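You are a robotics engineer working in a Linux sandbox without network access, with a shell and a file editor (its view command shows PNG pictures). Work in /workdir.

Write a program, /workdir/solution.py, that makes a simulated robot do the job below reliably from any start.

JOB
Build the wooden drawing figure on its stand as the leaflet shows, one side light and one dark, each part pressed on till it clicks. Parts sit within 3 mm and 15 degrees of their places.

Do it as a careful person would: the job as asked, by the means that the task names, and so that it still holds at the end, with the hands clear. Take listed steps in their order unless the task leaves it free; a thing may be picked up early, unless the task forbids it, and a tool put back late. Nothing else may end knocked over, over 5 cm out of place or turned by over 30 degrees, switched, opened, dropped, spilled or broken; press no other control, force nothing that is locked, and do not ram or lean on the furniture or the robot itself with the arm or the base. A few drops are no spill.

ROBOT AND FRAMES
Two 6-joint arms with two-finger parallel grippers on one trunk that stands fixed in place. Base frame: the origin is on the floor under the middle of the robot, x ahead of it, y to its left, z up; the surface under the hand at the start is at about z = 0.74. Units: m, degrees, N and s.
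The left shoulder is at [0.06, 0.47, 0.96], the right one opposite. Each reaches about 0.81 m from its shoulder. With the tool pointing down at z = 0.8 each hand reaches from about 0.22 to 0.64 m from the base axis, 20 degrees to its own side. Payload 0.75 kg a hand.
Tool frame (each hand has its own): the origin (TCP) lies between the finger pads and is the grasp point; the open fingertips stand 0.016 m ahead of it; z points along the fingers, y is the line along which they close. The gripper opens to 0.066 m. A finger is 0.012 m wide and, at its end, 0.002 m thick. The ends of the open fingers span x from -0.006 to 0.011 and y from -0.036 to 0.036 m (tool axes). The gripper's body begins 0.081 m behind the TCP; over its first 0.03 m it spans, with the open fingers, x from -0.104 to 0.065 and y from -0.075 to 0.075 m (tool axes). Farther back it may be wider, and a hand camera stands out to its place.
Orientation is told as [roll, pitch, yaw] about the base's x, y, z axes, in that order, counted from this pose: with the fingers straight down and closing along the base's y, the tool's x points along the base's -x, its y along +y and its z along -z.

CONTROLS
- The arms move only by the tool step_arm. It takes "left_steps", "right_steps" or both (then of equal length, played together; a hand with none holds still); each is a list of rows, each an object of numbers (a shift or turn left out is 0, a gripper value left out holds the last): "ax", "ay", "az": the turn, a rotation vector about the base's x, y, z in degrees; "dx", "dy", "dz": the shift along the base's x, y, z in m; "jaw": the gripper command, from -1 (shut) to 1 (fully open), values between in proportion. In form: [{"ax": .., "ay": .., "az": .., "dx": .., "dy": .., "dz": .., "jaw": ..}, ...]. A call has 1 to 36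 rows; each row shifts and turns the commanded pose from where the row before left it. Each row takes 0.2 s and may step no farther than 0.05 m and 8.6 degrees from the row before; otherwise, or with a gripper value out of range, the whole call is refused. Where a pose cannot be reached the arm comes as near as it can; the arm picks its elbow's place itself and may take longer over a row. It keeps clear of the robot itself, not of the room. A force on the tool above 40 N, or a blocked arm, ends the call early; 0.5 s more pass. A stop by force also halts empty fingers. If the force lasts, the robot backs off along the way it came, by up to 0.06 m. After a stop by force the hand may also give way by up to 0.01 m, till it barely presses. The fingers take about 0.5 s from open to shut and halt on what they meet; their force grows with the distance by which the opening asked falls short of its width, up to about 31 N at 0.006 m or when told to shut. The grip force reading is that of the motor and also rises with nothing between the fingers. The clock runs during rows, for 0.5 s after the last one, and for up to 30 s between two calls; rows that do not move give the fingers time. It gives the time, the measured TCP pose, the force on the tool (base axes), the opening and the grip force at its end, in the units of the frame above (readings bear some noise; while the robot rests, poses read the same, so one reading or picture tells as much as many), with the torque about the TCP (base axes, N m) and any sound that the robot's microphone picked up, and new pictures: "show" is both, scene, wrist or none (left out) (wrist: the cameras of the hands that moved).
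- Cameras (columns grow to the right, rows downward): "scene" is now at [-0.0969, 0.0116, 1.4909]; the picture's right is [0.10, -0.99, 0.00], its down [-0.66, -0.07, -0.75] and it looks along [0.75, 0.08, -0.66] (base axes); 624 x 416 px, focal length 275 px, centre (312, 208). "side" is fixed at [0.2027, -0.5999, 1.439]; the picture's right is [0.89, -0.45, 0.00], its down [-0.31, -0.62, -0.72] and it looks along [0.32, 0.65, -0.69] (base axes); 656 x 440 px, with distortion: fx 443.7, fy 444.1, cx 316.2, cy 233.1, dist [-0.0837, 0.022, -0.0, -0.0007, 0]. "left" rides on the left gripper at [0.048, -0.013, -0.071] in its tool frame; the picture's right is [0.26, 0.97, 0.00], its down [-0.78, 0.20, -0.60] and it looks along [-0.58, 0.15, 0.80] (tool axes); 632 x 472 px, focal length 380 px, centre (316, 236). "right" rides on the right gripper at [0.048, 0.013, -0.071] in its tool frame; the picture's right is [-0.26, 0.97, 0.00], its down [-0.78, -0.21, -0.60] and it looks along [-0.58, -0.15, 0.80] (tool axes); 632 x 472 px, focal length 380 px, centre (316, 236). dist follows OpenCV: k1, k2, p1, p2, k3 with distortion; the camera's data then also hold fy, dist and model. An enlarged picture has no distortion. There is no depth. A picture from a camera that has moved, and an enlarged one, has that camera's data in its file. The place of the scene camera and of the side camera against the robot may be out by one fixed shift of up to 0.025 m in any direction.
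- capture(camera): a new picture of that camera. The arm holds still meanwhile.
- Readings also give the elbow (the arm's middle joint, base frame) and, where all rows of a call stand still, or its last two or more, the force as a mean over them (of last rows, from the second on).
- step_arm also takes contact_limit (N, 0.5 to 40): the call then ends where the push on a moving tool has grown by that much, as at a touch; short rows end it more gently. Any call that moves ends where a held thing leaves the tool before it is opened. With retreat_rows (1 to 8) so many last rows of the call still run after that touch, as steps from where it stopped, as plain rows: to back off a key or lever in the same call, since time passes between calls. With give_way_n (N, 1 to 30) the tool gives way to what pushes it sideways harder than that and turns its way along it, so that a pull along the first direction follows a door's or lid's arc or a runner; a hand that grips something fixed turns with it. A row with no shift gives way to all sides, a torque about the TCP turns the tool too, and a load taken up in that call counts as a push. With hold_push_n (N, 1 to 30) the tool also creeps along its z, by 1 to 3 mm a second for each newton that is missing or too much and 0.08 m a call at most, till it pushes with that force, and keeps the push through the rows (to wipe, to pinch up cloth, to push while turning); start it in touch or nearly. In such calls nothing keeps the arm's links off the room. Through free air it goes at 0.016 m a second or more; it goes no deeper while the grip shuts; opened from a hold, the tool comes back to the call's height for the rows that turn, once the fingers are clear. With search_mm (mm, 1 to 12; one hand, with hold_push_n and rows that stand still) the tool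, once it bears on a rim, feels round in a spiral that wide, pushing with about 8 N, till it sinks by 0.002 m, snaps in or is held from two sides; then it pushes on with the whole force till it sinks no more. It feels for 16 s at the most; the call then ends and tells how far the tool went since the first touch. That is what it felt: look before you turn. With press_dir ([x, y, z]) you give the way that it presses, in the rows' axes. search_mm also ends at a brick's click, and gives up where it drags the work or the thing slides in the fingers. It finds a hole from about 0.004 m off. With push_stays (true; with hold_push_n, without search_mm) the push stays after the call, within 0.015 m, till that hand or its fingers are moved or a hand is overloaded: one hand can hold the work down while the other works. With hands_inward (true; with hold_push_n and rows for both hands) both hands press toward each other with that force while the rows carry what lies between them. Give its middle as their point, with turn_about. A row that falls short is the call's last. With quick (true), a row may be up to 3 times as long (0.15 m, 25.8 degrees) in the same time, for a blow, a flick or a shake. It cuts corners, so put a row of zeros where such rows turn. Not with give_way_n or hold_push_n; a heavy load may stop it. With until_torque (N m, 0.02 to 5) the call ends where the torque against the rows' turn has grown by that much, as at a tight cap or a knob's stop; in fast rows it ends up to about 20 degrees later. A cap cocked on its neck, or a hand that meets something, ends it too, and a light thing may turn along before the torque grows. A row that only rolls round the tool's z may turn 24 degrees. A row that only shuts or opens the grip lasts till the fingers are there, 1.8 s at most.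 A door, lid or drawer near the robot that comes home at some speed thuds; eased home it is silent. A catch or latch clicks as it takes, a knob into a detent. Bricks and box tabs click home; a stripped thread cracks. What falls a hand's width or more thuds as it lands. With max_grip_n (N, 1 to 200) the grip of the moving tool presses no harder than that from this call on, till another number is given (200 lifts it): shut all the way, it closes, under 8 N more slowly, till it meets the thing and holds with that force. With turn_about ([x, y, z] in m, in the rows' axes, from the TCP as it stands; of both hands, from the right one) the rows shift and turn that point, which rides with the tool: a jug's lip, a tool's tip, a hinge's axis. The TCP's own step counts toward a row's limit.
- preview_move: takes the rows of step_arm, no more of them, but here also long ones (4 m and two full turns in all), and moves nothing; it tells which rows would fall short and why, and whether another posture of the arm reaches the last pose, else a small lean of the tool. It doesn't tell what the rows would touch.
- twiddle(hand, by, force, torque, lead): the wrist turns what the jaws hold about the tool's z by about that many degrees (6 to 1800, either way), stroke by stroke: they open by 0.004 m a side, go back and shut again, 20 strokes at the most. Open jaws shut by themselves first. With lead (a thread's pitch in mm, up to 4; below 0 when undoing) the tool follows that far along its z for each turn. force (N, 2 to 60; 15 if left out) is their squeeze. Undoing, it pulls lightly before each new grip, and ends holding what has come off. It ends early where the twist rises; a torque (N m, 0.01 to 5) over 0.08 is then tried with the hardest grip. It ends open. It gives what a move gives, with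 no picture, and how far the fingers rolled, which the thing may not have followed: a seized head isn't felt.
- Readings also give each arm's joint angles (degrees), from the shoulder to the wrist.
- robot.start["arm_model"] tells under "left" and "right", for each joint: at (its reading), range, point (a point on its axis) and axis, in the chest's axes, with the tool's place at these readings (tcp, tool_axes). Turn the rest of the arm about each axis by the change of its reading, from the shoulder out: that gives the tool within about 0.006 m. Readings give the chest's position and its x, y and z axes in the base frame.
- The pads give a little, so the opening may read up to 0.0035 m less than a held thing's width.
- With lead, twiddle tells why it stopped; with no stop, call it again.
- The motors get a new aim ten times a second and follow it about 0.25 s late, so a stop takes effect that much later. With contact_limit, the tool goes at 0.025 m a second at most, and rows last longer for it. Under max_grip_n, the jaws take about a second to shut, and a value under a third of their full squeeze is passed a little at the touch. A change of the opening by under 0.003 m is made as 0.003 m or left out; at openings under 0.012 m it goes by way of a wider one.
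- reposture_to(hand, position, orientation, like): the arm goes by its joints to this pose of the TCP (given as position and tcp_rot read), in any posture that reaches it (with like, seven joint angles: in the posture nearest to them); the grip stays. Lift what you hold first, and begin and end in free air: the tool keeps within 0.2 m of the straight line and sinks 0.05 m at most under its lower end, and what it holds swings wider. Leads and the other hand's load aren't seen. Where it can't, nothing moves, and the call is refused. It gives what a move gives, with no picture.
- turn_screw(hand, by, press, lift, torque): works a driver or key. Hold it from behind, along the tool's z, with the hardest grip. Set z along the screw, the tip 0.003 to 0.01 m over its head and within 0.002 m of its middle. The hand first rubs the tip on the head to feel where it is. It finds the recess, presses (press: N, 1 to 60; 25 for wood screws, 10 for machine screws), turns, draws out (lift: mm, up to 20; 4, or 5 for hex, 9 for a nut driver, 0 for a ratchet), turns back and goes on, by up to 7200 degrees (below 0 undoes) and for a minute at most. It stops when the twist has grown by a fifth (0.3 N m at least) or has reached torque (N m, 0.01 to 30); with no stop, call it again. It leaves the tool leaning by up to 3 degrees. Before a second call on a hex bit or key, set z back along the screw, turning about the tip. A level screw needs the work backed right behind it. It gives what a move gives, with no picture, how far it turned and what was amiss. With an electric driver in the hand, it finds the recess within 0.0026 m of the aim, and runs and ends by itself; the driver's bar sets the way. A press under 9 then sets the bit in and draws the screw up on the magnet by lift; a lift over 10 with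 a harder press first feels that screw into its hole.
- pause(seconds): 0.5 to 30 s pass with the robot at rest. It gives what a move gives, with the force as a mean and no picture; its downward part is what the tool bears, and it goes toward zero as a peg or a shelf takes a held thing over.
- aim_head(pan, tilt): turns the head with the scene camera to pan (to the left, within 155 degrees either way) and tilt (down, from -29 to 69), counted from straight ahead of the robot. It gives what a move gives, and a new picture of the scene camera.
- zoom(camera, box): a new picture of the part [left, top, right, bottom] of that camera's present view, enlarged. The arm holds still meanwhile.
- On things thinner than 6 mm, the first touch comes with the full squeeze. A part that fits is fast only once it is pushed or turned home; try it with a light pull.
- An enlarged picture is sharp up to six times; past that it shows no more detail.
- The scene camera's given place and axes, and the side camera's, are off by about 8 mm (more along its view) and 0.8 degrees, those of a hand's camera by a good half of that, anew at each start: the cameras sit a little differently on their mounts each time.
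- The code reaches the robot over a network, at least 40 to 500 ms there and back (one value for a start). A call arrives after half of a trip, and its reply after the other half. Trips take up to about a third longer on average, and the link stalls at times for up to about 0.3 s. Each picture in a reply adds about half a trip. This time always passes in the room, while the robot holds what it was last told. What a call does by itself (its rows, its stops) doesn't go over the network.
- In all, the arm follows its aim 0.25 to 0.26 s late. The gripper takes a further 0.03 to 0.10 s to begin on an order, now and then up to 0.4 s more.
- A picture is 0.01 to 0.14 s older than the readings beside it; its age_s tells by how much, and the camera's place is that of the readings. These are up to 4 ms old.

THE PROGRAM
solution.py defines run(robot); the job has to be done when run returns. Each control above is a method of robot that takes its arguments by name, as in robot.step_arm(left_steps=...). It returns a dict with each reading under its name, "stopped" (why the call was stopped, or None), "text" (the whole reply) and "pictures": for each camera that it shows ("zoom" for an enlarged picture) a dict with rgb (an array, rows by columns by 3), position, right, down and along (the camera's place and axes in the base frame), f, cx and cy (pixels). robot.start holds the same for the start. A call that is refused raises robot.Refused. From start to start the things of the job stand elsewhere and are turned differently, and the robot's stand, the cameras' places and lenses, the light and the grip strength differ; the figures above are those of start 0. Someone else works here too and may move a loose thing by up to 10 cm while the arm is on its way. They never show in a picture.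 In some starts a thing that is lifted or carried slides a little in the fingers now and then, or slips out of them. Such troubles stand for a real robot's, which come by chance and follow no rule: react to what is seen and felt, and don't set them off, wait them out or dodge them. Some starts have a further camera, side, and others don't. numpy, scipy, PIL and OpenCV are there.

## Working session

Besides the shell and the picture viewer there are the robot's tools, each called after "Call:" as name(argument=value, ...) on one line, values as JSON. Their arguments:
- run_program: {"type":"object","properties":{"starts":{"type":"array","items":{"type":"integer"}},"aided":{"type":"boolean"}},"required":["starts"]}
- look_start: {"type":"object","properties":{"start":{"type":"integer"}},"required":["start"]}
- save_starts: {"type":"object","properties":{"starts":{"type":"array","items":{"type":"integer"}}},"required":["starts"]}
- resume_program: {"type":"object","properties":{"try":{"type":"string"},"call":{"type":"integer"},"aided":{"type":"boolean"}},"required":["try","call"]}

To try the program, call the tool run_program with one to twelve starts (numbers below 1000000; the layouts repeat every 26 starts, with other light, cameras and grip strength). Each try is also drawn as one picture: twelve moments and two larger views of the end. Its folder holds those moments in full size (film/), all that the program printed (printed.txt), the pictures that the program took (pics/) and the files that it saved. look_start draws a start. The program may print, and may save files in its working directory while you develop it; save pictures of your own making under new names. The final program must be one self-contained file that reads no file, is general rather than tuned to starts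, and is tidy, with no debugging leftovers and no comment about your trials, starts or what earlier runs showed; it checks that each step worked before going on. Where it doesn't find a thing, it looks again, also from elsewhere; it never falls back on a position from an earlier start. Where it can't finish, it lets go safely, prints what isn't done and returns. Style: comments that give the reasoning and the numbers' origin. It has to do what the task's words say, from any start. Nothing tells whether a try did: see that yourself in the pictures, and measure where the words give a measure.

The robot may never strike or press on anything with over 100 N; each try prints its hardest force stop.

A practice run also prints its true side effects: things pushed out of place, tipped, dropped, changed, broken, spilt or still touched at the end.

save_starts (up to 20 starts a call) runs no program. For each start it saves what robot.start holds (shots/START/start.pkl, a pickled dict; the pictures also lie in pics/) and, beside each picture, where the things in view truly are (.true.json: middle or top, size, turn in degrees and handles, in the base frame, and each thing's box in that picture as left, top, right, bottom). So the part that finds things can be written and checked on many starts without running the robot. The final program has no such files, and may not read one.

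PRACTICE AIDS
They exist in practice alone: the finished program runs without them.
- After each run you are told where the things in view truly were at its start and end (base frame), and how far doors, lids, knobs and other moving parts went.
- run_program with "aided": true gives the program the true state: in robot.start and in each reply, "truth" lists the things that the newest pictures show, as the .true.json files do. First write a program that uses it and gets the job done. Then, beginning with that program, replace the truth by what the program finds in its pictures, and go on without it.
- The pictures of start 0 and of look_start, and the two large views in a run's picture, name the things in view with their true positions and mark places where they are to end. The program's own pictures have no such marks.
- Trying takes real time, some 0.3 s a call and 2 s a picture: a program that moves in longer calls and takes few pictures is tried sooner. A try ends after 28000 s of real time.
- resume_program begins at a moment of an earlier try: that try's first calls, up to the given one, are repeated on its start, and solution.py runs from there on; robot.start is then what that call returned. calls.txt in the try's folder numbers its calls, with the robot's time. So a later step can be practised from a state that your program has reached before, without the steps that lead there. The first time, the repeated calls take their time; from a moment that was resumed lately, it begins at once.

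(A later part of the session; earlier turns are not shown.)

View /workdir/runs/040_start15/film.png

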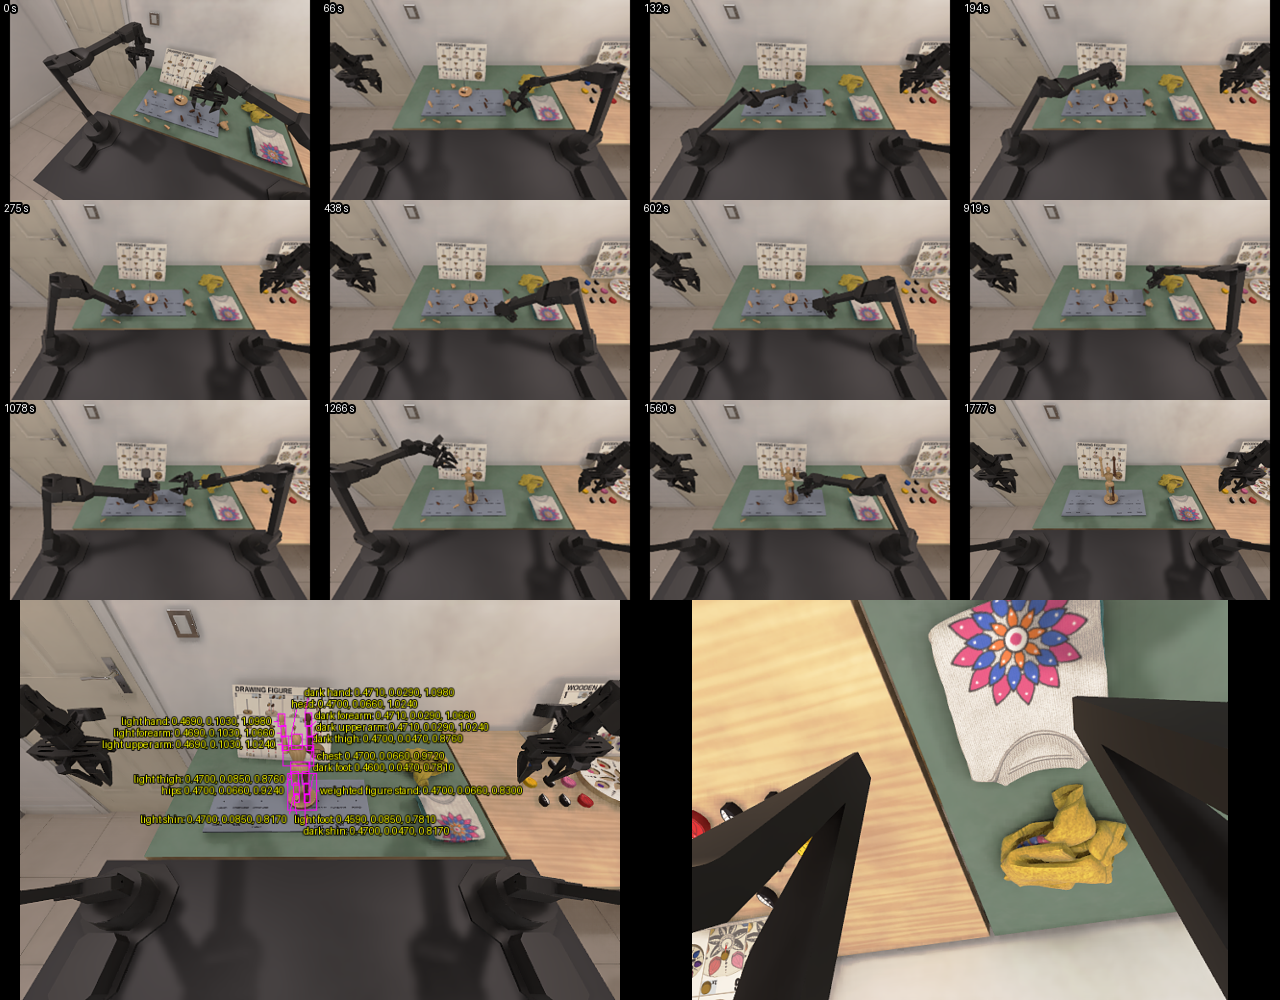

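```bash
cd /workdir && cat src/i_work.py
```

```text
# ---------------------------------------------------------------------------
# Handling the parts
# ---------------------------------------------------------------------------

class Worker(Foreman):
    """Takes parts, puts them down and presses them on."""

    def inspect(self, arm, thing, reach):
        """Looks at a thing from a hand, and seeks it nearby if it doesn't lie as was thought. Tells whether it does."""
        view, hand, _ = self.look(arm, reach)
        if thing.score < 0.6:
            self.take_stock(TopView([view], [hand]))
        if self.things.get(thing.name) is thing and thing.score < 0.45:
            self.forget(thing.name)
        return self.things.get(thing.name) is thing

    def take(self, name, step):
        """Takes a part as planned. Gives False, with the hand empty, if it doesn't lie as was thought."""
        arm, thing = step.arm, self.things[name]
        thing.T, opening = step.start, opening_for(step.width, twist_on(thing, *step.twist))

        def goal():
            return self.obstacles(thing).backed_off(twisted(thing.T @ step.grip, twist_on(thing, *step.twist)), opening)[0]

        def close_in():
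            for up, back in ((0, 0.03), (6 * MM, 6 * MM)):
                arm.reach(hover(goal(), up, back))
                self.look(arm, 0)
                if thing.score < 0.35:
                    return False
            for _ in range(3):
                arm.reach(hover(goal(), -0.5 * MM), pace=0.25)
                miss = (arm.where() - goal())[:3, 3]
                if np.linalg.norm(miss) < 2.5 * MM and miss[2] < 0.8 * MM:
                    break
            log("miss", miss / MM, rotvec(inv(goal()) @ arm.where()) / DEG, "tips", self.obstacles().tips(arm.where(), arm.opening) / MM, "lean", lean(thing) / DEG)
            # Farther off than the arm scatters, a finger has landed on something. Heights are least sure.
            return np.linalg.norm(miss[:2]) < 3.5 * MM and abs(miss[2]) < 6.5 * MM

        def squeeze(force, under, over):
            """Tells whether the fingers halt within these bounds of the part's width. A rough grip may turn the part."""
            arm.shut(force)
            log("closed", force, arm.opening / MM, step.width / MM)
            # The chest's flanks slip by 2 mm before they hold.
            least = 0 if step.rough else step.width - under - 2 * MM * (not step.firm and name == "chest")
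            if max(least, EMPTY) < arm.opening < step.width + over:
                return True
            arm.jaws(max(opening, min(arm.opening + 9 * MM, STROKE)))
            return False

        planned = goal()
        self.spent[name].append((arm.name, planned))
        self.park(self.other(arm))
        arm.jaws(opening)
        self.go(arm, lookout(planned))
        if not self.inspect(arm, thing, 0.025) or np.any(np.greater(gap(planned, goal()), (0.012, 12 * DEG))):
            return False
        # Squeezed hard, a part that isn't held squarely shoots off; so the grip is tried gently first,
        # and doubtful grips are only as firm as the part's weight asks for. The pads give by up to 3.5 mm.
        heavy = name in ("hips", "chest")
        force = 200 if step.firm else (14 if heavy else 8) if step.rough else 16 if step.final else 12
        if not (close_in() and squeeze(5, 2.6 * MM, np.inf) and squeeze(force, 4 * MM, 4.5 * MM)):
            arm.reach(hover(arm.where(), 3 * MM, 0.02), lookout(planned))
            self.inspect(arm, thing, 0.01)
            return False
        # The pads centre the part and square it by about half; along their faces it stays as it lay.
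        slip = inv(arm.where() @ PINCH) @ thing.T @ step.grip @ PINCH
        arm.grip = PINCH @ shift(*slip[:3, 3] * (1, 0, 1)) @ turn(rotvec(slip) * (0.5, 1, 0.5)) @ inv(step.grip @ PINCH)
        arm.load, arm.source = self.things.pop(name), arm.where()
        # The stand weighs 0.6 kg; the parts are too light to matter.
        arm.weight = 5.9 if name == "stand" else 0.0
        arm.reach(hover(arm.source, 0.02), hover(arm.source, 0.05))
        self.look_in_hand(arm)
        return True

    def look_in_hand(self, arm, known=False):
        """Finds how the load sits between the fingers. Gives the hand's view, the hand and the load.

        One view tells some turns poorly, so a pose that is known is kept while it fits.
        """
        view, hand = self.hand_view(arm)
        if arm.opening < EMPTY:
            raise Setback(f"the {arm.load.name} has left the fingers")
        pads, tried = hand.T @ PINCH, []
        swung = [] if known else itertools.product([1], (32, -32, 50, -50), [0])
        for doubt, pitch, slide in [(0.1, 0, 0)] * known + [*itertools.product([1], (0, 15, -15), (0, 7, -7)), *swung]:
            part = Thing(arm.load.name, pads @ shift(slide * MM) @ ry(pitch * DEG) @ inv(pads) @ hand.T @ arm.grip)
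            slack = Slack([part], pads, doubt * np.array([3, 1.5, 3]), doubt * np.array([5, 10, 4]))
            fit([view], [part], [slack], (5, 4, 3, 2, 1, 1) if doubt == 1 else (1.5, 1), [hand, *self.figure])
            tried.append(part)
            if part.score > (0.55 if doubt == 1 else 0.42):
                break
        part = max(tried, key=lambda part: part.score + 0.15 * (part is tried[0]))
        change = inv(pads) @ part.T @ inv(hand.T @ arm.grip) @ pads
        if part.score > 0.42:
            arm.grip = inv(hand.T) @ part.T
        part.T = hand.T @ arm.grip
        log("held", view, [part], [hand], change[:3, 3] / MM, rotvec(change) / DEG, arm.opening / MM, len(tried))
        return view, hand, part

    def let_go(self, arm, T):
        """Opens the hand a little, leaving its load at T."""
        thing, arm.load, arm.weight = arm.load, None, 0.0
        thing.T, self.things[thing.name] = T, thing
        # The arm stops pushing as the fingers open, but its command stays; that is taken back in one row.
        arm.jaws(min(arm.opening + 9 * MM, STROKE))
        arm.drive([arm.q + arm.lag(arm.q, 0)], 1.2)
        return thing

    def withdraw(self, arm):
        arm.reach(arm.where() @ shift(0, 0, -0.025), lookout(arm.where()))

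    def put(self, arm, place, planned):
        """Puts a hand's load down at a place. If it has turned in the fingers, the planned tool pose is kept to as needed."""
        obstacles, middle = self.obstacles(arm), apply(place, arm.load.middle)
        for share in (1, 0.7, 0.4, 0):
            T = blend(planned, place @ inv(arm.grip), share)
            T = shift(*middle - apply(T @ arm.grip, arm.load.middle)) @ T
            points = apply(T @ arm.grip, arm.load.points)
            T = hover(T, -min((points[:, 2] - self.board.floor(points)).min(), obstacles.tips(T, arm.opening)))
            if np.isfinite(strain(arm, np.array([T, lookout(T)])).sum() + obstacles.reaching(arm, T, arm.opening + 9 * MM)):
                break
        self.travel(arm, hover(T, 0.04))
        self.look(arm, 0.02)
        arm.reach(hover(T, 0.012))
        self.look(arm, 0)
        # If the arm has stayed well short already, the load has met something.
        if (arm.where() - T)[2, 3] < 0.012 + 9 * MM:
            arm.nudge(ORIGIN, T[:3, 3], -1.5 * MM, (1.5, 0))
        log("put down", share, (arm.where() - T)[:3, 3] / MM, arm.force)
        if arm.weight:
            arm.weight = 0.0
            arm.nudge(ORIGIN, T[:3, 3], -1.5 * MM, (9, 0))
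        thing = self.let_go(arm, arm.where() @ arm.grip)
        thing.T = turn(lean(thing), thing.centre) @ thing.T
        self.board.bear(thing, thing.centre + UP)
        self.withdraw(arm)
        self.inspect(arm, thing, 0.01)

    def seat(self, name):
        """A part's place on the pins that bear it, turned as the stand is."""
        places = [(self.things[below].T @ inv(seat_of(below)) @ seat_of(name))[:3, 3] for below in bearers_of(name)]
        return pose(self.site[:3, :3], np.mean(places, axis=0))

    def post_watcher(self, arm, point):
        """Brings a hand to where it sees a joint from the front and its own side, nearly level. Tells whether it can."""
        options = list(itertools.product((0.24, 0.30), (25, 40, 55), (12, 22, 34)))
        ways = [far * np.array([-np.sin(a * DEG) * np.cos(e * DEG), arm.side * np.cos(a * DEG) * np.cos(e * DEG), np.sin(e * DEG)])
                for far, a, e in options]
        costs = [((a - 35) / 20) ** 2 + ((e - 12) / 15) ** 2 + 5 * far for far, a, e in options]
        T = self.obstacles(arm).vantage(arm, point, ways, costs)
        if T is None:
            return False
        return bool(self.look_from(arm, T, 0.04)[2])

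    def hand_zoom(self, arm, point, width):
        """An enlarged picture of what lies around a point in a hand's view, and that hand."""
        view = arm.lens
        view.T = arm.where() @ arm.camera
        pixel, depth = view.project(point)
        size = view.size * min(width * view.f / depth / view.size[0], 1)
        corner = np.clip(pixel - size / 2, 0, view.size - size)
        return self.hand_view(arm, self.link("zoom", camera=arm.name, box=np.r_[corner, corner + size].tolist())["pictures"]["zoom"])

    def sight(self, arm, watcher, reach=0.0):
        """Measures the held part against its seat, from all sides that can see the joint.

        Gives the part's pose in the seat's frame. With a reach, the hand may be off by that much.
        """
        own, hand, part = self.look_in_hand(arm, known=True)
        before = {thing: thing.T for thing in self.figure}
        body = Thing("body", hand.T, HAND_BODY)
        rig, seat = [own, hand, body, part], self.seat(part.name)[:3, 3]
        point = (seat + part.centre) / 2 if reach else seat + 0.012 * UP
        eyes = [(self.scene_zoom(point),)] + ([self.hand_zoom(watcher, point, 0.16 + 4 * reach)] if watcher else [])
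        views, screens = [eye[0] for eye in eyes], [hand, body, *eyes[-1][1:]]
        slacks = [Slack(eye, shift(*point), *sigmas) for eye, sigmas in zip(eyes, ((2, 0.3), (4, 1.5)))]
        if reach:
            for view, slack in zip(views, slacks):
                fit_or_search([view], self.figure, [slack, self.figure_slack(0.5, 1)], (3, 2, 1.5), [*screens, part], self.figure, 0.012)
        bearers = [self.things[below] for below in bearers_of(part.name)]
        slacks = [Slack(rig, shift(*part.T[:3, 3]), 5, 2.5), Slack([part], hand.T @ PINCH, (1.5, 0.7, 1.5), (2, 4, 2)),
                  self.figure_slack(2, 1.5), *slacks]
        slacks += [Slack([below], below.T, 0.3, (0.1, 0.1, 0.1 if kind_of(below.name) in ROUND else 1))
                   for below in bearers if below.name != "stand"]
        fit_or_search([*views, own], [*self.figure, part], slacks, (4, 3, 2, 1.5, 1, 0.7) if reach else (2.5, 1.5, 1, 0.7),
                      screens, [*bearers, part], max(reach, 0.006))
        for view in views + [own]:
            log("", view, self.figure + [part], screens)
        if min(part.score, mean_score(self.figure)) < (0.38 if reach else 0.45):
            for thing, T in before.items():
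                thing.T = T
            if reach:
                raise Setback(f"the {part.name} and its seat don't show where they should")
            return self.sight(arm, watcher, 0.012)
        arm.seen_at(hand.T)
        arm.grip = inv(hand.T) @ part.T
        if watcher:
            watcher.seen_at(views[1].T @ inv(watcher.camera))
        miss = inv(self.seat(part.name)) @ part.T
        miss = miss @ max(symmetries(part.name), key=lambda way: np.trace(miss @ way))
        log("sight", miss[:3, 3] / MM, rotvec(miss) / DEG, "off", arm.off / MM, rotvec(arm.askew) / DEG, "site", self.site[:3, 3] / MM, rotvec(self.site) / DEG)
        return miss

    def seated(self, arm, height=0.0):
        """The tool's pose that holds its load squarely, that high over its seat, with the least turn."""
        name = arm.load.name
        poses = self.seat(name) @ shift(0, 0, height) @ symmetries(name) @ inv(arm.grip)
        return max(poses, key=lambda T: np.trace(T[:3, :3] @ arm.where()[:3, :3].T))

    def line_up(self, arm, watcher, top):
        """Brings a load to 5 mm over the pin's top, so that the shoulder alone can lower it on.

        Every correction scatters anew, so each round asks for less. The pin's rounded end makes up for the rest.
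        """
        name = arm.load.name
        # A degree of yaw moves the hips' holes by 0.3 mm and the shoulders' pins by 0.65.
        limits = np.array([2, 2, 1.2 if name in ("hips", "chest") else 90 if kind_of(name) in ROUND else 4]) * DEG
        for lenience in (1, 1.25, 1.6, 2, 2.5):
            askew = (np.abs(rotvec(self.sight(arm, watcher))) > lenience * limits).any()
            at, mouth = arm.grip[:3, 3], self.seat(name)[:3, 3] + (top - 0.5 * MM) * UP
            before = apply(arm.where(), at)
            if askew:
                arm.reach(self.seated(arm, top + 7 * MM), pace=0.25)
            elif arm.nudge(at, mouth, 5 * MM, (0.65, 3)):
                return
            settled = arm.settle(at, mouth, 5 * MM, (0.45, 2.5))
            moved = np.linalg.norm((apply(arm.where(), at) - before)[:2])
            log("settled", settled, askew, moved / MM)
            # Over a small correction the readings can be trusted without another look.
            if settled and not askew and moved < 1.2 * MM * lenience:
                return

    def insert(self, arm, watcher):
        """Lowers a load onto its pin."""
        name, owed = arm.load.name, self.unlatched()
        # The rod meets the hips 2 mm before the pins do.
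        top = (PIN + 2 * (name == "hips")) * MM
        for _ in range(4):
            arm.reach(self.seated(arm, top + 0.01), pace=0.25)
            arm.settle(arm.grip[:3, 3], self.seat(name)[:3, 3] + top * UP, 6 * MM, (1, 3))
            self.line_up(arm, watcher, top)
            seat = self.seat(name)[:3, 3]
            arm.nudge(arm.grip[:3, 3], seat + (top - 0.5 * MM) * UP, -3 * MM, (9, 0))
            log("dip", (inv(self.seat(name)) @ arm.where() @ arm.grip)[:3, 3] / MM, arm.force)
            arm.nudge(arm.grip[:3, 3], seat, 0, (0.8, 0))
            log("down", (inv(self.seat(name)) @ arm.where() @ arm.grip)[:3, 3] / MM, arm.force)
            # On the pin's rounded end the part may stick by friction; a light push frees it.
            if self.off_seat(arm)[2] > 3.5 * MM:
                self.push(arm, [3])
            if self.unlatched() < owed:
                return
            miss = self.sight(arm, watcher)
            # Part way down it may jam if it is tilted. On the hole's rim it stays higher, and aside.
            if 3.5 * MM < miss[2, 3] < 6.2 * MM and angle(miss[:3, 2], UP) > 2 * DEG:
                arm.reach(self.seated(arm), pace=0.25)
            if -3 * MM < miss[2, 3] < 7 * MM and np.linalg.norm(miss[:2, 3]) < (3 if miss[2, 3] < 6.2 * MM else 1) * MM:
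                return
            arm.reach(hover(arm.where(), 0.016 - miss[2, 3]), pace=0.25)
        raise Setback(f"the {name} doesn't find its pin")

    def mount(self, arm, grip):
        """Brings a hand's load onto its pin and presses it home. Grip is the hold that was planned."""
        name = arm.load.name
        self.follow_figure()
        T = self.seat(name) @ symmetries(name) @ inv(arm.grip)
        index = best_seat(arm, T, seat_costs(arm, name, T, 0), arm.opening, self.obstacles(), 7 * MM)[1]
        if index is None:
            raise Setback(f"the {name} sits too far askew in the fingers")
        self.travel(arm, entry(T[index]))
        self.look(arm, 0.03)
        watcher = self.other(arm)
        if not self.post_watcher(watcher, self.seat(name)[:3, 3] + 0.015 * UP):
            watcher = None
        self.sight(arm, watcher, 0.024)
        arm.reach(self.seated(arm, 0.028))
        self.link.snaps = min(self.link.snaps, len(self.built) - 1)
        owed = self.unlatched()
        for again in range(4):
            try:
                if again:
                    self.take_anew(arm, watcher, grip)
                else:
                    self.insert(arm, watcher)
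                    arm.shut()
                height = self.press(arm, watcher)
                self.release(arm)
                arm.reach(arm.where() @ shift(0, 0, -0.025))
            except Setback as setback:
                self.back_off(arm)
                if name not in self.built:
                    raise
                print(f"Setback at the {name}: {setback}.")
                log("SETBACK", setback)
                self.look(arm, 0.015)
                continue
            if self.unlatched() <= 0 or height < 0.6 * MM and self.unlatched() <= owed or again > 1:
                break
            # A snap may come unheard between two calls. Till it is home, a part stands a millimetre high.
            if height < 0.6 * MM and again:
                self.unheard.append(name)
                self.link.snaps += 1
                break
        arm.reach(lookout(arm.where(), 0.05))
        log("BUILT", name, self.unlatched(), rotvec(inv(self.site) @ self.things[name].T) / DEG)

    def take_anew(self, arm, watcher, grip):
        """Takes hold of the figure's last part where it sits. A fresh grip leaves it straight on its pin."""
        part = self.figure[-1]
        T = max(part.T @ symmetries(part.name) @ grip, key=lambda T: np.trace(T @ inv(arm.where())))
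        arm.reach(hover(T, 1.5 * MM, 0.02))
        arm.reach(hover(T, 1.5 * MM), pace=0.25)
        arm.shut(5)
        arm.shut()
        arm.load = self.things.pop(self.built.pop())
        arm.grip = max(inv(arm.where()) @ hover(part.T, 1 * MM) @ symmetries(part.name), key=lambda T: np.trace(T @ grip))
        self.sight(arm, watcher, 0.008)

    def on_pin(self, arm):
        """Whether a hand's load is so far down its pin that it may have snapped home."""
        if not self.built or arm.load.name != self.to_do[0]:
            return False
        miss = self.off_seat(arm)
        return self.unlatched() < 0 or -3 * MM < miss[2] < 4.5 * MM and np.linalg.norm(miss[:2]) < 6 * MM

    def off_seat(self, arm):
        return (arm.where() @ arm.grip - self.seat(arm.load.name))[:3, 3]

    def release(self, arm):
        """Lets go of a part on its pin. It sets itself straight there, but keeps its yaw."""
        name = arm.load.name
        yaw = rotvec(max(inv(self.seat(name)) @ arm.where() @ arm.grip @ symmetries(name), key=np.trace))[2]
        T = self.seat(name) @ rz(0 if kind_of(name) in ROUND else yaw)
        self.built.append(name)
        self.let_go(arm, T)
        # Across the hips' width the fingers have 2 mm of room, and would drag the figure along. Higher up they have more.
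        if name == "hips" and arm.opening > STROKE - 3 * MM:
            arm.reach(hover(arm.where(), 0.02), pace=0.25)

    def unlatched(self):
        """How many of the figure's joints aren't home, going by the sounds."""
        return len(self.built) - 1 - self.link.snaps

    def push(self, arm, forces):
        """Pushes a load straight down with one force after the other, till no joint is left to snap."""
        down, at = np.array([0, 1, 0, 0, 0, 0]), arm.grip[:3, 3]
        q = arm.q.copy()
        q[1] -= self.off_seat(arm)[2] / arm.slopes(q, at)[2, 1]
        for force in forces:
            # Beside its pin or still on top of it, a part would only be pushed out of the fingers.
            if self.unlatched() < 0 or not -3 * MM < self.off_seat(arm)[2] < (5.5 * MM if force > 6 else np.inf):
                break
            arm.drive([q + arm.lag(q, down) + force * arm.thrust(q, at)])
            log("push", force, (inv(self.seat(arm.load.name)) @ arm.where() @ arm.grip)[:3, 3] / MM, arm.force, arm.opening / MM)

    def press(self, arm, watcher):
        """Pushes a load down till it snaps; that takes 5 to 8 N. Ends with a light push, and gives the height that is left."""
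        self.push(arm, (3, 6, 9, 12, 15))
        arm.drive([arm.q + arm.lag(arm.q, 0) + 3 * arm.thrust(arm.q, arm.grip[:3, 3])])
        log("eased", (inv(self.seat(arm.load.name)) @ arm.where() @ arm.grip)[:3, 3] / MM, arm.force)
        height = self.sight(arm, watcher)[2, 3] if self.unlatched() >= 0 else 0
        if not self.on_pin(arm):
            raise Setback(f"the {arm.load.name} doesn't go down its pin")
        return height

    def advance(self):
        """Does the next carry."""
        if self.built == ["stand"] and np.any(np.greater(gap(self.site, self.chosen_site), (0.03, 20 * DEG))):
            self.built.clear()
        self.lost &= set(self.missing)
        if self.lost != set(self.missing):
            self.survey()
        name = self.to_do[0]
        if name == "chest" and name in self.things and self.things[name].contrast < 0.8:
            self.look_down(self.things[name].centre)
        if name not in self.things:
            self.seek([name])
        if name not in self.things and self.built:
            self.seek_on_base(name)
        if name not in self.things:
            self.decoys.clear()
            raise Setback(f"the {name} is not to be seen")
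        if name == "stand":
            self.chosen_site = self.choose_site()
            if self.chosen_site is self.things[name].T:
                self.built.append(name)
                return
        # The stand's rod is in the way of far parts, and the figure is from the shins on.
        other, step = self.hemmed_in() if name in ("stand", "light foot", "light shin") else (None, None)
        if other is None:
            other, step = self.next_step(name)
        log("STEP", other, step.arm.name, step.cost, step.final, step.rough, step.twist, step.firm, (step.goal @ step.grip)[:3, 2] * 10, (step.goal @ step.grip)[:3, 0] * 10)
        if not self.take(other, step):
            # After three vain tries it may not be what it was taken for.
            if len(self.spent[other]) % 3 == 0 and other in self.things:
                self.forget(other)
        elif step.final and other != "stand":
            self.mount(step.arm, step.grip)
        else:
            self.put(step.arm, step.goal, step.goal @ step.grip)
            self.spent[other].clear()
            self.moved[other] += 1
            if other == "stand":
                self.survey()

    def put_aside(self, arm):
        """Puts a load down on a free spot, the way up that it was taken."""
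        obstacles, taken, lay = self.obstacles(arm), arm.source, arm.source @ arm.grip
        spots = [(self.site[:3, 3], 0)] if arm.weight else obstacles.free_spots(arm.load, [self.site[:3, 3]])
        middle = apply(lay, arm.load.middle)
        options = [(shift(*(spot - middle) * (1, 1, 0)) @ turn((0, 0, yaw * DEG), middle), cost)
                   for spot, cost in spots for yaw in range(-90, 91, 15)] + [(np.eye(4), 20)]
        changes, costs = map(np.array, zip(*options))
        T = changes @ taken
        index = cheapest(costs + strain(arm, T) + strain(arm, lookout(T)),
                         lambda index: obstacles.reaching(arm, hover(T[index], 0.005), arm.opening + 9 * MM))[1]
        change = changes[index or -1]
        self.put(arm, change @ lay, change @ taken)

    def back_off(self, arm):
        """Gets a hand into free air after a setback."""
        arm.step([{}])
        if arm.load and arm.opening < EMPTY:
            arm.load, arm.weight = None, 0.0
        near = self.obstacles().finger_room(arm.where(), arm.opening) < 0.04 or arm.where()[2, 3] < FLOOR + 0.05
        if arm.load and self.on_pin(arm):
            # Pulling at a part that has snapped home would lift the whole figure.
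            self.release(arm)
        elif near and arm.load:
            arm.reach(hover(arm.where(), 0.014), pace=0.25)
        elif near:
            arm.jaws(min(arm.opening + 9 * MM, STROKE))
        if near:
            arm.reach(hover(arm.where(), 0.002, 0.02), hover(arm.where(), 0.015, 0.05))
        if arm.adrift:
            arm.anchor(arm.q + arm.lag(arm.q, 0))

    def rest(self):
        """Gets both hands empty and home."""
        for arm in self.arms:
            self.back_off(arm)
        for arm in self.arms:
            if arm.load:
                self.put_aside(arm)
        for arm in self.arms:
            self.park(arm)

    def build(self):
        """Works through the leaflet, and gives up on a part only after many tries."""
        tries, upset = collections.Counter(), False
        while self.to_do and tries[self.to_do[0]] < 45:
            name = self.to_do[0]
            tries[name] += 1
            try:
                if upset:
                    self.rest()
                    self.survey()
                    upset = False
                else:
                    self.advance()
                if not self.to_do:
                    self.rest()
                    self.check_figure()
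            except Setback as setback:
                print(f"Setback at the {name}: {setback}.")
                log("SETBACK", setback)
                tries[name] += 2
                upset = True


def run(robot):
    worker = Worker(robot)
    try:
        worker.begin()
        worker.build()
    except Setback as setback:
        print(f"Can't begin: {setback}.")
    for _ in range(3):
        try:
            worker.rest()
            break
        except Setback as setback:
            print(f"Setback while clearing the hands: {setback}.")
    if worker.to_do:
        print("Not done:", ", ".join(worker.to_do))
    elif worker.unlatched() > 0:
        print(f"All parts are on their pins, but {worker.unlatched()} of them weren't heard to click.")
    elif worker.unheard:
        print("The figure is built. Pressed home and seen to be so, though no click was heard:", ", ".join(worker.unheard))
    else:
        print("The figure is built; every part was heard to click.")
```

```bash
cd /workdir && cat lg.py && tail -c 5000 runs/040_start15/log.txt
```

```text
import sys,re
run,a,b=sys.argv[1],int(sys.argv[2]),int(sys.argv[3]); pat=sys.argv[4] if len(sys.argv)>4 else None
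for l in open(f'runs/{run}/log.txt'):
    w=l.rstrip().split(' '); n=int(w[0][1:]); t=' '.join(w[3:])
    if not a<=n<=b or re.match(r"reply \w+ None \['stops so far[^']*'\]$",t): continue
    if pat=='m':
        if re.match(r' d\d|held|look|settled|tips|miss|closed|stock|figure|put down',t): continue
        t=re.sub(r'inhand.*','',t); t=t.replace("reply step_arm None ",'')
    elif pat and not re.search(pat,t): continue
    print(n,t[:210])
0.0 -0.0 0.0] [0.0 -0.1 -0.1] 11.80 1
c1049 2833s 298p hypotheses [-0.6 -1.0 0.8] 128.72
c1049 2833s 298p  d439 he:0.48 liupar:0.76 lifa:0.72 dafa:0.77 liha:0.77
c1049 2834s 298p  d440 he:0.48 liupar:0.76 lifa:0.72 dafa:0.77 liha:0.77
c1049 2834s 298p  d441 he:0.48 liupar:0.76 lifa:0.72 dafa:0.77 liha:0.77
c1049 2834s 298p sight [0.1 0.2 1.4] [-1.0 0.6 0.2] off [0.1 -0.1 -1.9] [3.0 0.5 -1.6] site [471.2 65.9 751.8] [-0.4 0.2 -87.2]
c1051 2840s 298p push 3 [0.2 0.3 1.6] [-1.5 3.2 5.9] 11.80
c1052 2842s 298p reply step_arm None ['heard: snap']
c1052 2842s 298p push 6 [0.7 0.6 0.6] [0.3 -1.1 9.5] 11.80
c1053 2845s 298p eased [0.9 0.6 0.7] [2.3 -4.9 3.8]
c1057 2851s 298p BUILT light hand 0 [-0.0 -0.0 0.1]
c1057 2853s 299p STEP dark hand left 12.18 True False [0.0 0.0] True [9.6 -2.1 -1.8] [-1.8 0.3 -9.8]
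c1061 2869s 301p look left d442 daha:0.88 bo:0.85 [0.4 -2.9 0.7] [0.1 -0.3 -2.3]
c1063 2872s 301p look left d443 daha:0.89 [0.5 -2.6 1.3] [0.1 0.0 -2.3]
c1065 2875s 301p look left d444 daha:0.85 [0.7 -2.6 1.5] [0.1 0.3 -2.3]
c1068 2882s 301p miss [1.3 0.8 1.6] [-0.1 0.0 -0.1] tips 2.17 lean [5.6 5.9 -0.0]
c1069 2886s 301p closed 5 13.00 12.25
c1070 2888s 301p closed 200 12.40 12.25
c1072 2893s 301p held d445 daha:0.72 [-1.1 0.2 -0.6] [0.8 -1.1 3.8] 12.40 1
c1073 2895s 302p figure d446 st:0.72 lifo:0.29 dafo:0.44 lish:0.54 dash:0.79 lith:0.79 dath:0.82 hi:0.73 ch:0.78 he:0.73 liupar:0.86 daupar:0.85 lifa:0.88 dafa:0.76 liha:0.78 None 0.72 [472.6 65.6 751.6] [-0.4 0.2 -88.1]
c1075 2909s 304p look left d447 lifa:0.88 liha:0.84 [-0.8 1.1 -1.1] [1.2 0.2 -2.4]
c1077 2920s 305p look right d448 lish:0.73 lith:0.45 dath:0.60 hi:0.69 ch:0.86 he:0.70 liupar:0.87 daupar:0.68 lifa:0.86 dafa:0.83 liha:0.44 bo:0.91 [0.5 -0.7 -5.3] [1.1 -0.4 -0.8]
c1078 2923s 306p held d449 daha:0.62 [0.0 0.1 -0.1] [-0.0 -0.0 -0.2] 12.40 1
c1080 2927s 306p hypotheses [0.0 0.0 0.0] 532.20
c1080 2927s 306p hypotheses [0.0 -0.0 0.0] 267.69
c1080 2928s 307p hypotheses [-0.0 -1.0 -0.0] 379.12
c1080 2928s 307p  d450 hi:0.60 ch:0.84 he:0.63 liupar:0.86 daupar:0.71 lifa:0.91 dafa:0.82 liha:0.86 daha:0.59
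c1080 2928s 307p  d451 hi:0.60 ch:0.84 he:0.63 liupar:0.86 daupar:0.71 lifa:0.91 dafa:0.82 liha:0.86 daha:0.59
c1080 2928s 307p  d452 hi:0.60 ch:0.84 he:0.63 liupar:0.86 daupar:0.71 lifa:0.91 dafa:0.82 liha:0.86 daha:0.59
c1080 2928s 307p sight [-11.2 -38.7 39.4] [-0.1 -1.1 -1.8] off [-0.5 0.8 -0.6] [1.8 0.6 -2.6] site [471.4 64.9 751.8] [-0.4 0.2 -87.8]
c1084 2938s 307p held d453 daha:0.55 [-0.0 0.0 -0.0] [-0.0 0.2 0.0] 12.40 1
c1086 2942s 309p hypotheses [-0.1 -1.0 -1.4] 230.82 230.58
c1086 2942s 309p  d454 ch:0.72 he:0.60 liupar:0.83 daupar:0.86 lifa:0.48 dafa:0.93 liha:0.82 daha:0.63
c1086 2942s 309p  d455 ch:0.72 he:0.60 liupar:0.83 daupar:0.86 lifa:0.48 dafa:0.93 liha:0.82 daha:0.63
c1086 2942s 309p  d456 ch:0.72 he:0.60 liupar:0.83 daupar:0.86 lifa:0.48 dafa:0.93 liha:0.82 daha:0.63
c1086 2942s 309p sight [-0.3 -2.7 11.4] [-1.3 1.3 -0.5] off [0.4 -0.6 -1.4] [1.0 -1.0 -2.3] site [471.9 65.2 751.8] [-0.5 0.2 -88.0]
c1089 2950s 309p settled True False 2.05
c1090 2951s 309p held d457 daha:0.58 [0.0 -0.0 0.0] [0.0 0.0 0.1] 12.40 1
c1092 2955s 310p hypotheses [0.0 0.0 0.0] 230.68
c1092 2955s 310p  d458 ch:0.69 he:0.60 liupar:0.82 daupar:0.85 lifa:0.49 dafa:0.89 liha:0.83 daha:0.65
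c1092 2955s 310p  d459 ch:0.69 he:0.60 liupar:0.82 daupar:0.85 lifa:0.49 dafa:0.89 liha:0.83 daha:0.65
c1092 2956s 310p  d460 ch:0.69 he:0.60 liupar:0.82 daupar:0.85 lifa:0.49 dafa:0.89 liha:0.83 daha:0.65
c1092 2956s 310p sight [-0.9 -0.7 11.6] [-1.8 1.0 -1.2] off [0.8 -0.4 -1.3] [0.8 -0.8 -2.4] site [472.3 65.3 751.7] [-0.5 0.2 -88.0]
c1093 2959s 310p dip [0.6 -0.5 5.9] [-6.3 11.0 0.1]
c1094 2962s 310p down [0.9 -0.4 1.5] [-1.7 3.0 4.4]
c1095 2964s 310p held d461 daha:0.67 [0.1 0.1 -0.0] [0.0 -0.2 -0.1] 12.40 1
c1097 2968s 311p hypotheses [0.6 1.0 -0.8] 229.03
c1097 2968s 311p  d462 ch:0.75 he:0.66 liupar:0.71 daupar:0.85 lifa:0.72 dafa:0.86 liha:0.77 daha:0.67
c1097 2968s 311p  d463 ch:0.75 he:0.66 liupar:0.71 daupar:0.85 lifa:0.72 dafa:0.86 liha:0.77 daha:0.67
c1097 2968s 311p  d464 ch:0.75 he:0.66 liupar:0.71 daupar:0.85 lifa:0.72 dafa:0.86 liha:0.77 daha:0.67
c1097 2968s 311p sight [-0.0 -1.4 1.1] [-2.5 1.2 -2.6] off [0.5 -0.1 -1.1] [0.9 -0.6 -2.8] site [472.6 64.6 751.7] [-0.5 0.2 -87.5]
c1099 2973s 311p push 3 [0.2 -1.8 1.1] [-2.3 4.7 5.9] 12.10
c1100 2976s 311p reply step_arm None ['heard: snap']
c1100 2976s 311p push 6 [0.9 -1.5 0.2] [-1.9 2.9 7.9] 12.10
c1101 2978s 311p eased [1.2 -1.6 0.3] [-4.3 6.3 0.5]
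c1105 2984s 311p BUILT dark hand 0 [-0.0 0.0 -2.7]
c1110 2998s 313p figure d465 st:0.73 lifo:0.31 dafo:0.48 lish:0.54 dash:0.79 lith:0.80 dath:0.83 hi:0.74 ch:0.80 he:0.69 liupar:0.83 daupar:0.85 lifa:0.87 dafa:0.85 liha:0.79 daha:0.78 None 0.74 [471.8 64.6 751.6] [-0.4 0.2 -86.4]
c1110 2999s 314p check d466 st:0.73 lifo:0.30 dafo:0.47 lish:0.54 dash:0.79 lith:0.80 dath:0.82 hi:0.75 ch:0.79 he:0.69 liupar:0.83 daupar:0.85 lifa:0.87 dafa:0.85 liha:0.79 daha:0.74
```

```bash
cd /workdir && python3 mont.py v/a.png 3 0.8 runs/040_start15/d{444,445,449,461,462,463}.jpg && cat src/h_job.py src/b_shapes.py
```

```text
# ---------------------------------------------------------------------------
# What to carry where
# ---------------------------------------------------------------------------

# The stand's turn: toes toward the robot, the light side at the left arm.
FACING = rz(-np.pi / 2)


class Foreman(Cell):
    """Chooses the next carry."""

    chosen_site = None

    @property
    def site(self):
        """The stand's pose under the figure."""
        return self.things["stand"].T if self.built else self.chosen_site

    def choose_site(self):
        """Where the stand is to be: on a flat floor, between the arms, with few parts to clear away."""
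        stand = self.things["stand"]
        spots = np.array([(x, y, 0) for x in np.arange(0.36, 0.53, 0.01) for y in np.arange(-0.1, 0.11, 0.01)] + [stand.T[:3, 3]])
        spots[:, 2] = self.board.floor(spots)
        pins = KDTree(apply(self.board.T, [(u * MM, v * MM, 0) for u, v in BOARD_PINS])).query(spots)[0]
        inside = self.board.inside(spots)
        costs = ((spots[:, 0] - 0.43) / 0.04) ** 2 + (spots[:, 1] / 0.04) ** 2
        for thing in self.loose:
            costs += CARRY * self.blocks(thing, spots)
        fair = np.where((pins > 0.065) & ((inside > 0.05) | (inside < -0.068)), costs, np.inf)[:-1]
        askew = gap(stand.T, FACING)[1]
        if askew < 15 * DEG and stand.T[2, 2] > np.cos(3 * DEG) and not -0.056 < inside[-1] < 0.04 and costs[-1] < fair.min() + CARRY:
            return stand.T
        return shift(*spots[fair.argmin()]) @ FACING

    def distance(self, thing, spots):
        return KDTree(apply(thing.T, skin(thing.name, 8 * MM))[:, :2]).query(spots[..., :2])[0]

    def blocks(self, thing, spots):
        """Whether a part lies where the stand's base would be, with 8 mm to spare."""
        return (self.distance(thing, spots) < 0.063) & (thing.name != "stand")

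    def planner(self, name, ahead=False, rough=False):
        """The planner for a part. Ahead: with the figure as it will be at that part's turn."""
        thing, coming = self.things[name], self.to_do[:self.to_do.index(name)]
        now = later = self.obstacles(thing)
        if coming:
            things = [other for other in now.things if other.name not in coming]
            later = Obstacles(self.board, things + [Thing(n, self.site @ seat_of(n)) for n in coming], self.clutter)
        return Planner(self.arms, thing, (self.site @ seat_of(name))[None], later if ahead else now, self.spent, later, rough)

    def detour(self, name, keep_off=(), rough=False):
        """The best step that puts a thing down somewhere better. The oftener it was moved, the wider the search."""
        plan, kind = self.planner(name, rough=rough), kind_of(name)
        yaws = [rz(yaw * DEG) for yaw in range(0, 360, 30)]
        if name == "stand":
            # Each carry is to leave less of a turn for the next.
            options = [(self.site @ yaw, gap(yaw, np.eye(4))[1] / (20 * DEG)) for yaw in yaws]
        else:
            spots = plan.obstacles.free_spots(plan.thing, [self.site[:3, 3], *keep_off], 3 + 2 * min(self.moved[name], 2))
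            # Slim parts would topple if they were stood up. A part that leans may be set down leaning, and left to tip back.
            ways = [(way, 0) for way in RESTS[name][:-1]] + [(RESTS[name][-1], 2 * (kind == "chest"))] * (kind in ("foot", "hips", "chest"))
            if np.linalg.norm(lean(plan.thing)) > 12 * DEG:
                ways.append((grounded(name, pose(plan.starts[0, :3, :3])), 5))
            options = [(shift(*spot) @ yaw @ way, cost + more) for spot, cost in spots for way, more in ways for yaw in yaws]
        step = plan.by_way_of(*map(np.array, zip(*options)), 2 + self.moved[name]) if options else None
        if (step is None or step.cost > 22) and not rough and name != "stand":
            return self.detour(name, keep_off, rough=True)
        return step

    def next_step(self, name):
        """The next carry toward getting a thing to its place: which thing, and how."""
        if name == "stand":
            for thing in self.loose:
                if self.blocks(thing, self.site[:3, 3]) and (step := self.detour(thing.name)):
                    return thing.name, step
        step = self.planner(name).direct()
        if step and step.cost < CARRY + 2:
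            return name, step
        options = [(step.cost, name, step)] if step else []
        if step := self.detour(name):
            options.append((step.cost + CARRY * max(1, self.moved[name]), name, step))
        if min([option[0] for option in options], default=np.inf) > 25:
            options += self.clearings(name)
        if not options:
            self.forget(name)
            raise Setback(f"no hand can take the {name}")
        return min(options, key=lambda option: option[0])[1:]

    def clearings(self, name):
        """Carries that take another part out of this one's way, with the cost of the whole."""
        thing, options = self.things[name], []
        goal = apply(self.site @ seat_of(name), thing.middle)
        near = {other.name: min(np.linalg.norm(other.centre - at) for at in (thing.centre, goal))
                for other in self.loose if other is not thing}
        for other in sorted((other for other in near if near[other] < 0.16), key=near.get)[:5]:
            kept = self.things.pop(other)
            step = self.planner(name).direct()
            rest = step.cost if step else CARRY + step.cost if (step := self.detour(name)) else np.inf
            self.things[other] = kept
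            if rest < 25 and (step := self.detour(other, [thing.centre])):
                options.append((rest + CARRY * (1 + self.moved[other]) + min(step.cost, 10), other, step))
                break
        return options

    def hemmed_in(self):
        """A loose part that the growing figure would put out of the hands' reach, and a carry that takes it away."""
        for thing in self.loose:
            behind = thing.centre[0] > self.site[0, 3] + 0.1 and abs(thing.centre[1]) < 0.2
            if (behind or self.distance(thing, self.site[:3, 3]) < 0.17) and thing.name not in (*+self.moved, *self.in_reach, "stand"):
                step = self.planner(thing.name, ahead=True).direct()
                if step and step.cost < 2 * CARRY:
                    self.in_reach.add(thing.name)
                elif step := self.detour(thing.name):
                    return thing.name, step
        return None, None
# ---------------------------------------------------------------------------
# Shapes
# ---------------------------------------------------------------------------
# Sizes are in mm, measured from the outlines in close-up pictures. A part's frame has its origin
# at the mouth of its hole and z up along the figure; x runs from the light side to the dark one,
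# and the toes point along -y. Turned pieces are given as (height, radius).

PROFILES = {
    "pin": [(0, 2.0), (6.6, 2.0), (8, 1.0)],
    "shin ball": [(0, 5.8), (2, 6.9), (4.5, 7.1), (6.8, 6.75), (9.5, 5.2)],
    "shin": [(9.7, 5.9), (10.6, 6.2), (29, 8.0), (41.4, 8.9), (51.4, 8.3), (56, 6.4)],
    "thigh ball": [(0, 6.6), (2.3, 8), (5.5, 8.4), (8.1, 7.9), (11.2, 6.1)],
    "thigh": [(10.9, 6.3), (11.9, 7.9), (32.2, 10.1), (46, 11.1), (57, 10.5), (62, 8.2)],
    "upper arm ball": [(0, 6.5), (2.6, 8), (5.5, 8.3), (8, 7.9), (10.7, 6.4)],
    "upper arm": [(11, 6.9), (12, 9.1), (44.5, 7.2), (48, 5.8)],
    "forearm ball": [(0, 5.4), (2, 6.5), (4.2, 6.8), (6.5, 6.4), (8.7, 5.1)],
    "forearm": [(8.8, 5.3), (9.8, 6.5), (33, 5.65), (36, 4.4)],
    "hand ball": [(0, 5.4), (2, 6.5), (4.2, 6.8), (6.5, 6.4), (9.6, 5), (12.8, 3.9)],
    "hand": [(10, 6.5), (16, 9.1), (24, 9.45), (31.9, 7.5), (36, 3.4)],
    "hips": [(0, 29.2), (3.2, 31), (11.9, 31), (24, 27), (32.3, 19.7)],
    "chest ball": [(0, 10), (4, 12.3), (7.8, 13), (12.5, 12.3), (16, 9.7)],
    "chest": [(15, 17.3), (18.2, 21), (41, 26.7), (55, 28.6), (61.6, 26.1), (64, 13)],
    "shoulder": [(42.5, 3.6), (45, 7.7), (47.2, 9.5), (52.8, 11.2), (58, 10.4), (59.5, 8)],
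    "head ball": [(0, 5.8), (2.2, 7.1), (4.9, 7.6), (7.4, 7.3), (10, 5.7)],
    "head": [(8.6, 6.1), (15.2, 10.1), (19, 12.3), (28, 14.55), (35.7, 14), (42.6, 10.3), (46, 4)],
    "stand": [(0, 55), (14.7, 55), (18, 51.7)],
    "rod": [(18, 2.5), (160, 2.5), (162, 1.6)],
}
# Depth over width of the pieces that are oval.
OVAL = {"hand": 0.51, "hips": 0.54, "chest": 0.57}
# Corners (half width, y, height) of a foot and of its print on the stand.
FOOT = [(5.1, 11.8, 0), (7.7, 6.6, 0), (8.4, -17.6, 0), (5.7, -28.4, 0), (0.6, -31.3, 0),
        (5.6, 12, 0.9), (8.4, 6.7, 1), (9.05, -18, 1), (6.2, -29, 1), (0.7, -32, 1),
        (5.6, 12, 14), (8.4, 6.7, 13.9), (9.05, -18, 11.8), (6.2, -29, 9.6), (0.7, -32, 9.1),
        (4.35, 9.7, 16), (6.7, 5.4, 16), (7.1, -17.5, 14.1), (3.75, -29.2, 11.7)]
PRINT = [(6.5, 13, 18.1), (9.5, 6.3, 18.1), (10.3, -18.2, 18.1), (7.3, -30, 18.1), (0.4, -33.5, 18.1)]
LEGS, SHOULDERS, PIN = 19.0, 37.5, 8.0
# The board that the kit lies on: its size, and its parking pins as (across, along) from its middle.
BOARD = (250, 600, 9)
BOARD_PINS = ([(9, s * v) for s in (-1, 1) for v in (110, 185, 255)]
              + [(-70, s * v) for s in (-1, 1) for v in (185, 255)] + [(86, -135), (86, 221)])
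TABLE = 0.74
FLOOR = TABLE + BOARD[2] * MM


class Piece:
    """A convex piece: its corners, its faces' planes, and what it looks like."""

    def __init__(self, corners, stuff):
        self.points, self.stuff = np.asarray(corners, float) * MM, stuff
        planes = ConvexHull(self.points, qhull_options="QJ").equations
        self.planes = planes[np.unique(planes.round(3), axis=0, return_index=True)[1]]

    def outside(self, points):
        """How far points lie outside, at least (below 0: inside)."""
        return (points @ self.planes[:, :3].T + self.planes[:, 3]).max(-1)


def turned(name, stuff, x=0.0, z=0.0):
    height, radius = np.array(PROFILES[name], float).T[..., None]
    around = np.linspace(0, 2 * np.pi, int(np.clip(radius.max() * 4, 12, 56)) // 4 * 4, endpoint=False)
    rings = [x + radius * np.cos(around), radius * OVAL.get(name, 1) * np.sin(around), z + height + 0 * around]
    return Piece(np.stack(rings, -1).reshape(-1, 3), stuff)


def mirrored(corners, stuff, x=0.0):
    return Piece(np.vstack([corners, np.multiply(corners, (-1, 1, 1))]) + (x, 0, 0), stuff)


def box(xs, ys, zs, stuff="black"):
    return Piece(list(itertools.product(xs, ys, zs)), stuff)


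def kind_of(name):
    return name.replace("light ", "").replace("dark ", "")


def height_of(name):
    """Where a part's pin begins (mm)."""
    return 16 if "foot" in name else PROFILES[kind_of(name)][-1][0]


def pieces_of(name):
    kind, wood, top = kind_of(name), "dark" if "dark" in name else "light", height_of(name)
    if kind == "stand":
        return [turned("stand", wood), turned("rod", "metal"),
                mirrored(PRINT, "cream", -LEGS), turned("pin", "metal", -LEGS, top),
                mirrored(PRINT, "dark", LEGS), turned("pin", "metal", LEGS, top)]
    out = [mirrored(FOOT, wood)] if kind == "foot" else [turned(k, wood) for k in (kind, kind + " ball") if k in PROFILES]
    if kind not in ("hand", "head"):
        out.append(turned("pin", "metal", 0, top))
    if kind == "chest":
        for x, stuff in ((-SHOULDERS, "light"), (SHOULDERS, "dark")):
            out += [turned("shoulder", stuff, x), turned("pin", "metal", x, height_of("shoulder"))]
    return out


class Thing:
    """Rigid pieces with a pose."""

    def __init__(self, name, T, pieces=None):
        self.name, self.T = name, T
        self.pieces = pieces or SHAPES[name]
        self.points = np.vstack([piece.points for piece in self.pieces])
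        solid = np.vstack([piece.points for piece in self.pieces if piece.stuff != "metal"])
        self.middle = (solid.min(0) + solid.max(0)) / 2
        # The share of its outline that fits, out of how many points; its merit as a find; and, for the
        # chest, how much paler its light shoulder has looked than its dark one.
        self.score, self.seen, self.merit, self.contrast = 0.0, 0, 0.0, 0.0

    @property
    def centre(self):
        return apply(self.T, self.middle)


def both(*kinds):
    return [shade + kind for kind in kinds for shade in ("light ", "dark ")]


# The leaflet's order.
ORDER = ["stand"] + both("foot", "shin", "thigh") + ["hips", "chest", "head"] + both("upper arm", "forearm", "hand")
SHAPES = {name: pieces_of(name) for name in ORDER}


# What each kind is pressed onto.
BEARERS = {"foot": "stand", "shin": "foot", "thigh": "shin", "hips": "thigh", "chest": "hips", "head": "chest",
           "upper arm": "chest", "forearm": "upper arm", "hand": "forearm"}


def bearers_of(name):
    other = "dark" if "light" in name else "light" if "dark" in name else "neither"
    return [below for below in ORDER if kind_of(below) == BEARERS.get(kind_of(name)) and other not in below]


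def seat_of(name):
    """A part's place in the stand's frame."""
    if name == "stand":
        return np.eye(4)
    kind, below = kind_of(name), bearers_of(name)[0]
    x = (SHOULDERS if "arm" in kind or kind == "hand" else LEGS) * (("dark" in name) - ("light" in name))
    return shift(x * MM, 0, seat_of(below)[2, 3] + height_of("shoulder" if kind == "upper arm" else below) * MM)


# A finger's edges, as (z, half width, distance beyond half the opening). Its middle lies at x = 2.4.
FINGER = [(16, 4.6, 0.1), (16, 5.7, 0.9), (-14, 14.5, 2.7), (-14, 11.6, 14.7), (-60, 30, 7), (-60, 28, 36)]
PADS = 2.4
# The rest of a hand, from its outline (x, z) and half width: rail, camera, bracket opposite the camera, wrist.
HAND_BODY = [Piece([(x, side * half, z) for x, z in outline for side in (-1, 1)], "black") for outline, half in (
    ([(-38, -81), (30, -81), (30, -112), (-38, -112)], 75),
    ([(65, -83), (57, -70), (40, -79), (25, -88), (48, -93)], 24),
    ([(-106, -92), (-117, -116), (-74, -141), (-36, -138), (-36, -110)], 25),
    ([(-36, -112), (36, -112), (36, -235), (-36, -235)], 36))]


@functools.cache
def fingers(opening, edges=6):
    return [Piece([(PADS + s * half, side * (opening / MM / 2 + y), z) for z, half, y in FINGER[:edges] for s in (-1, 1)],
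                  "black") for side in (-1, 1)]
```

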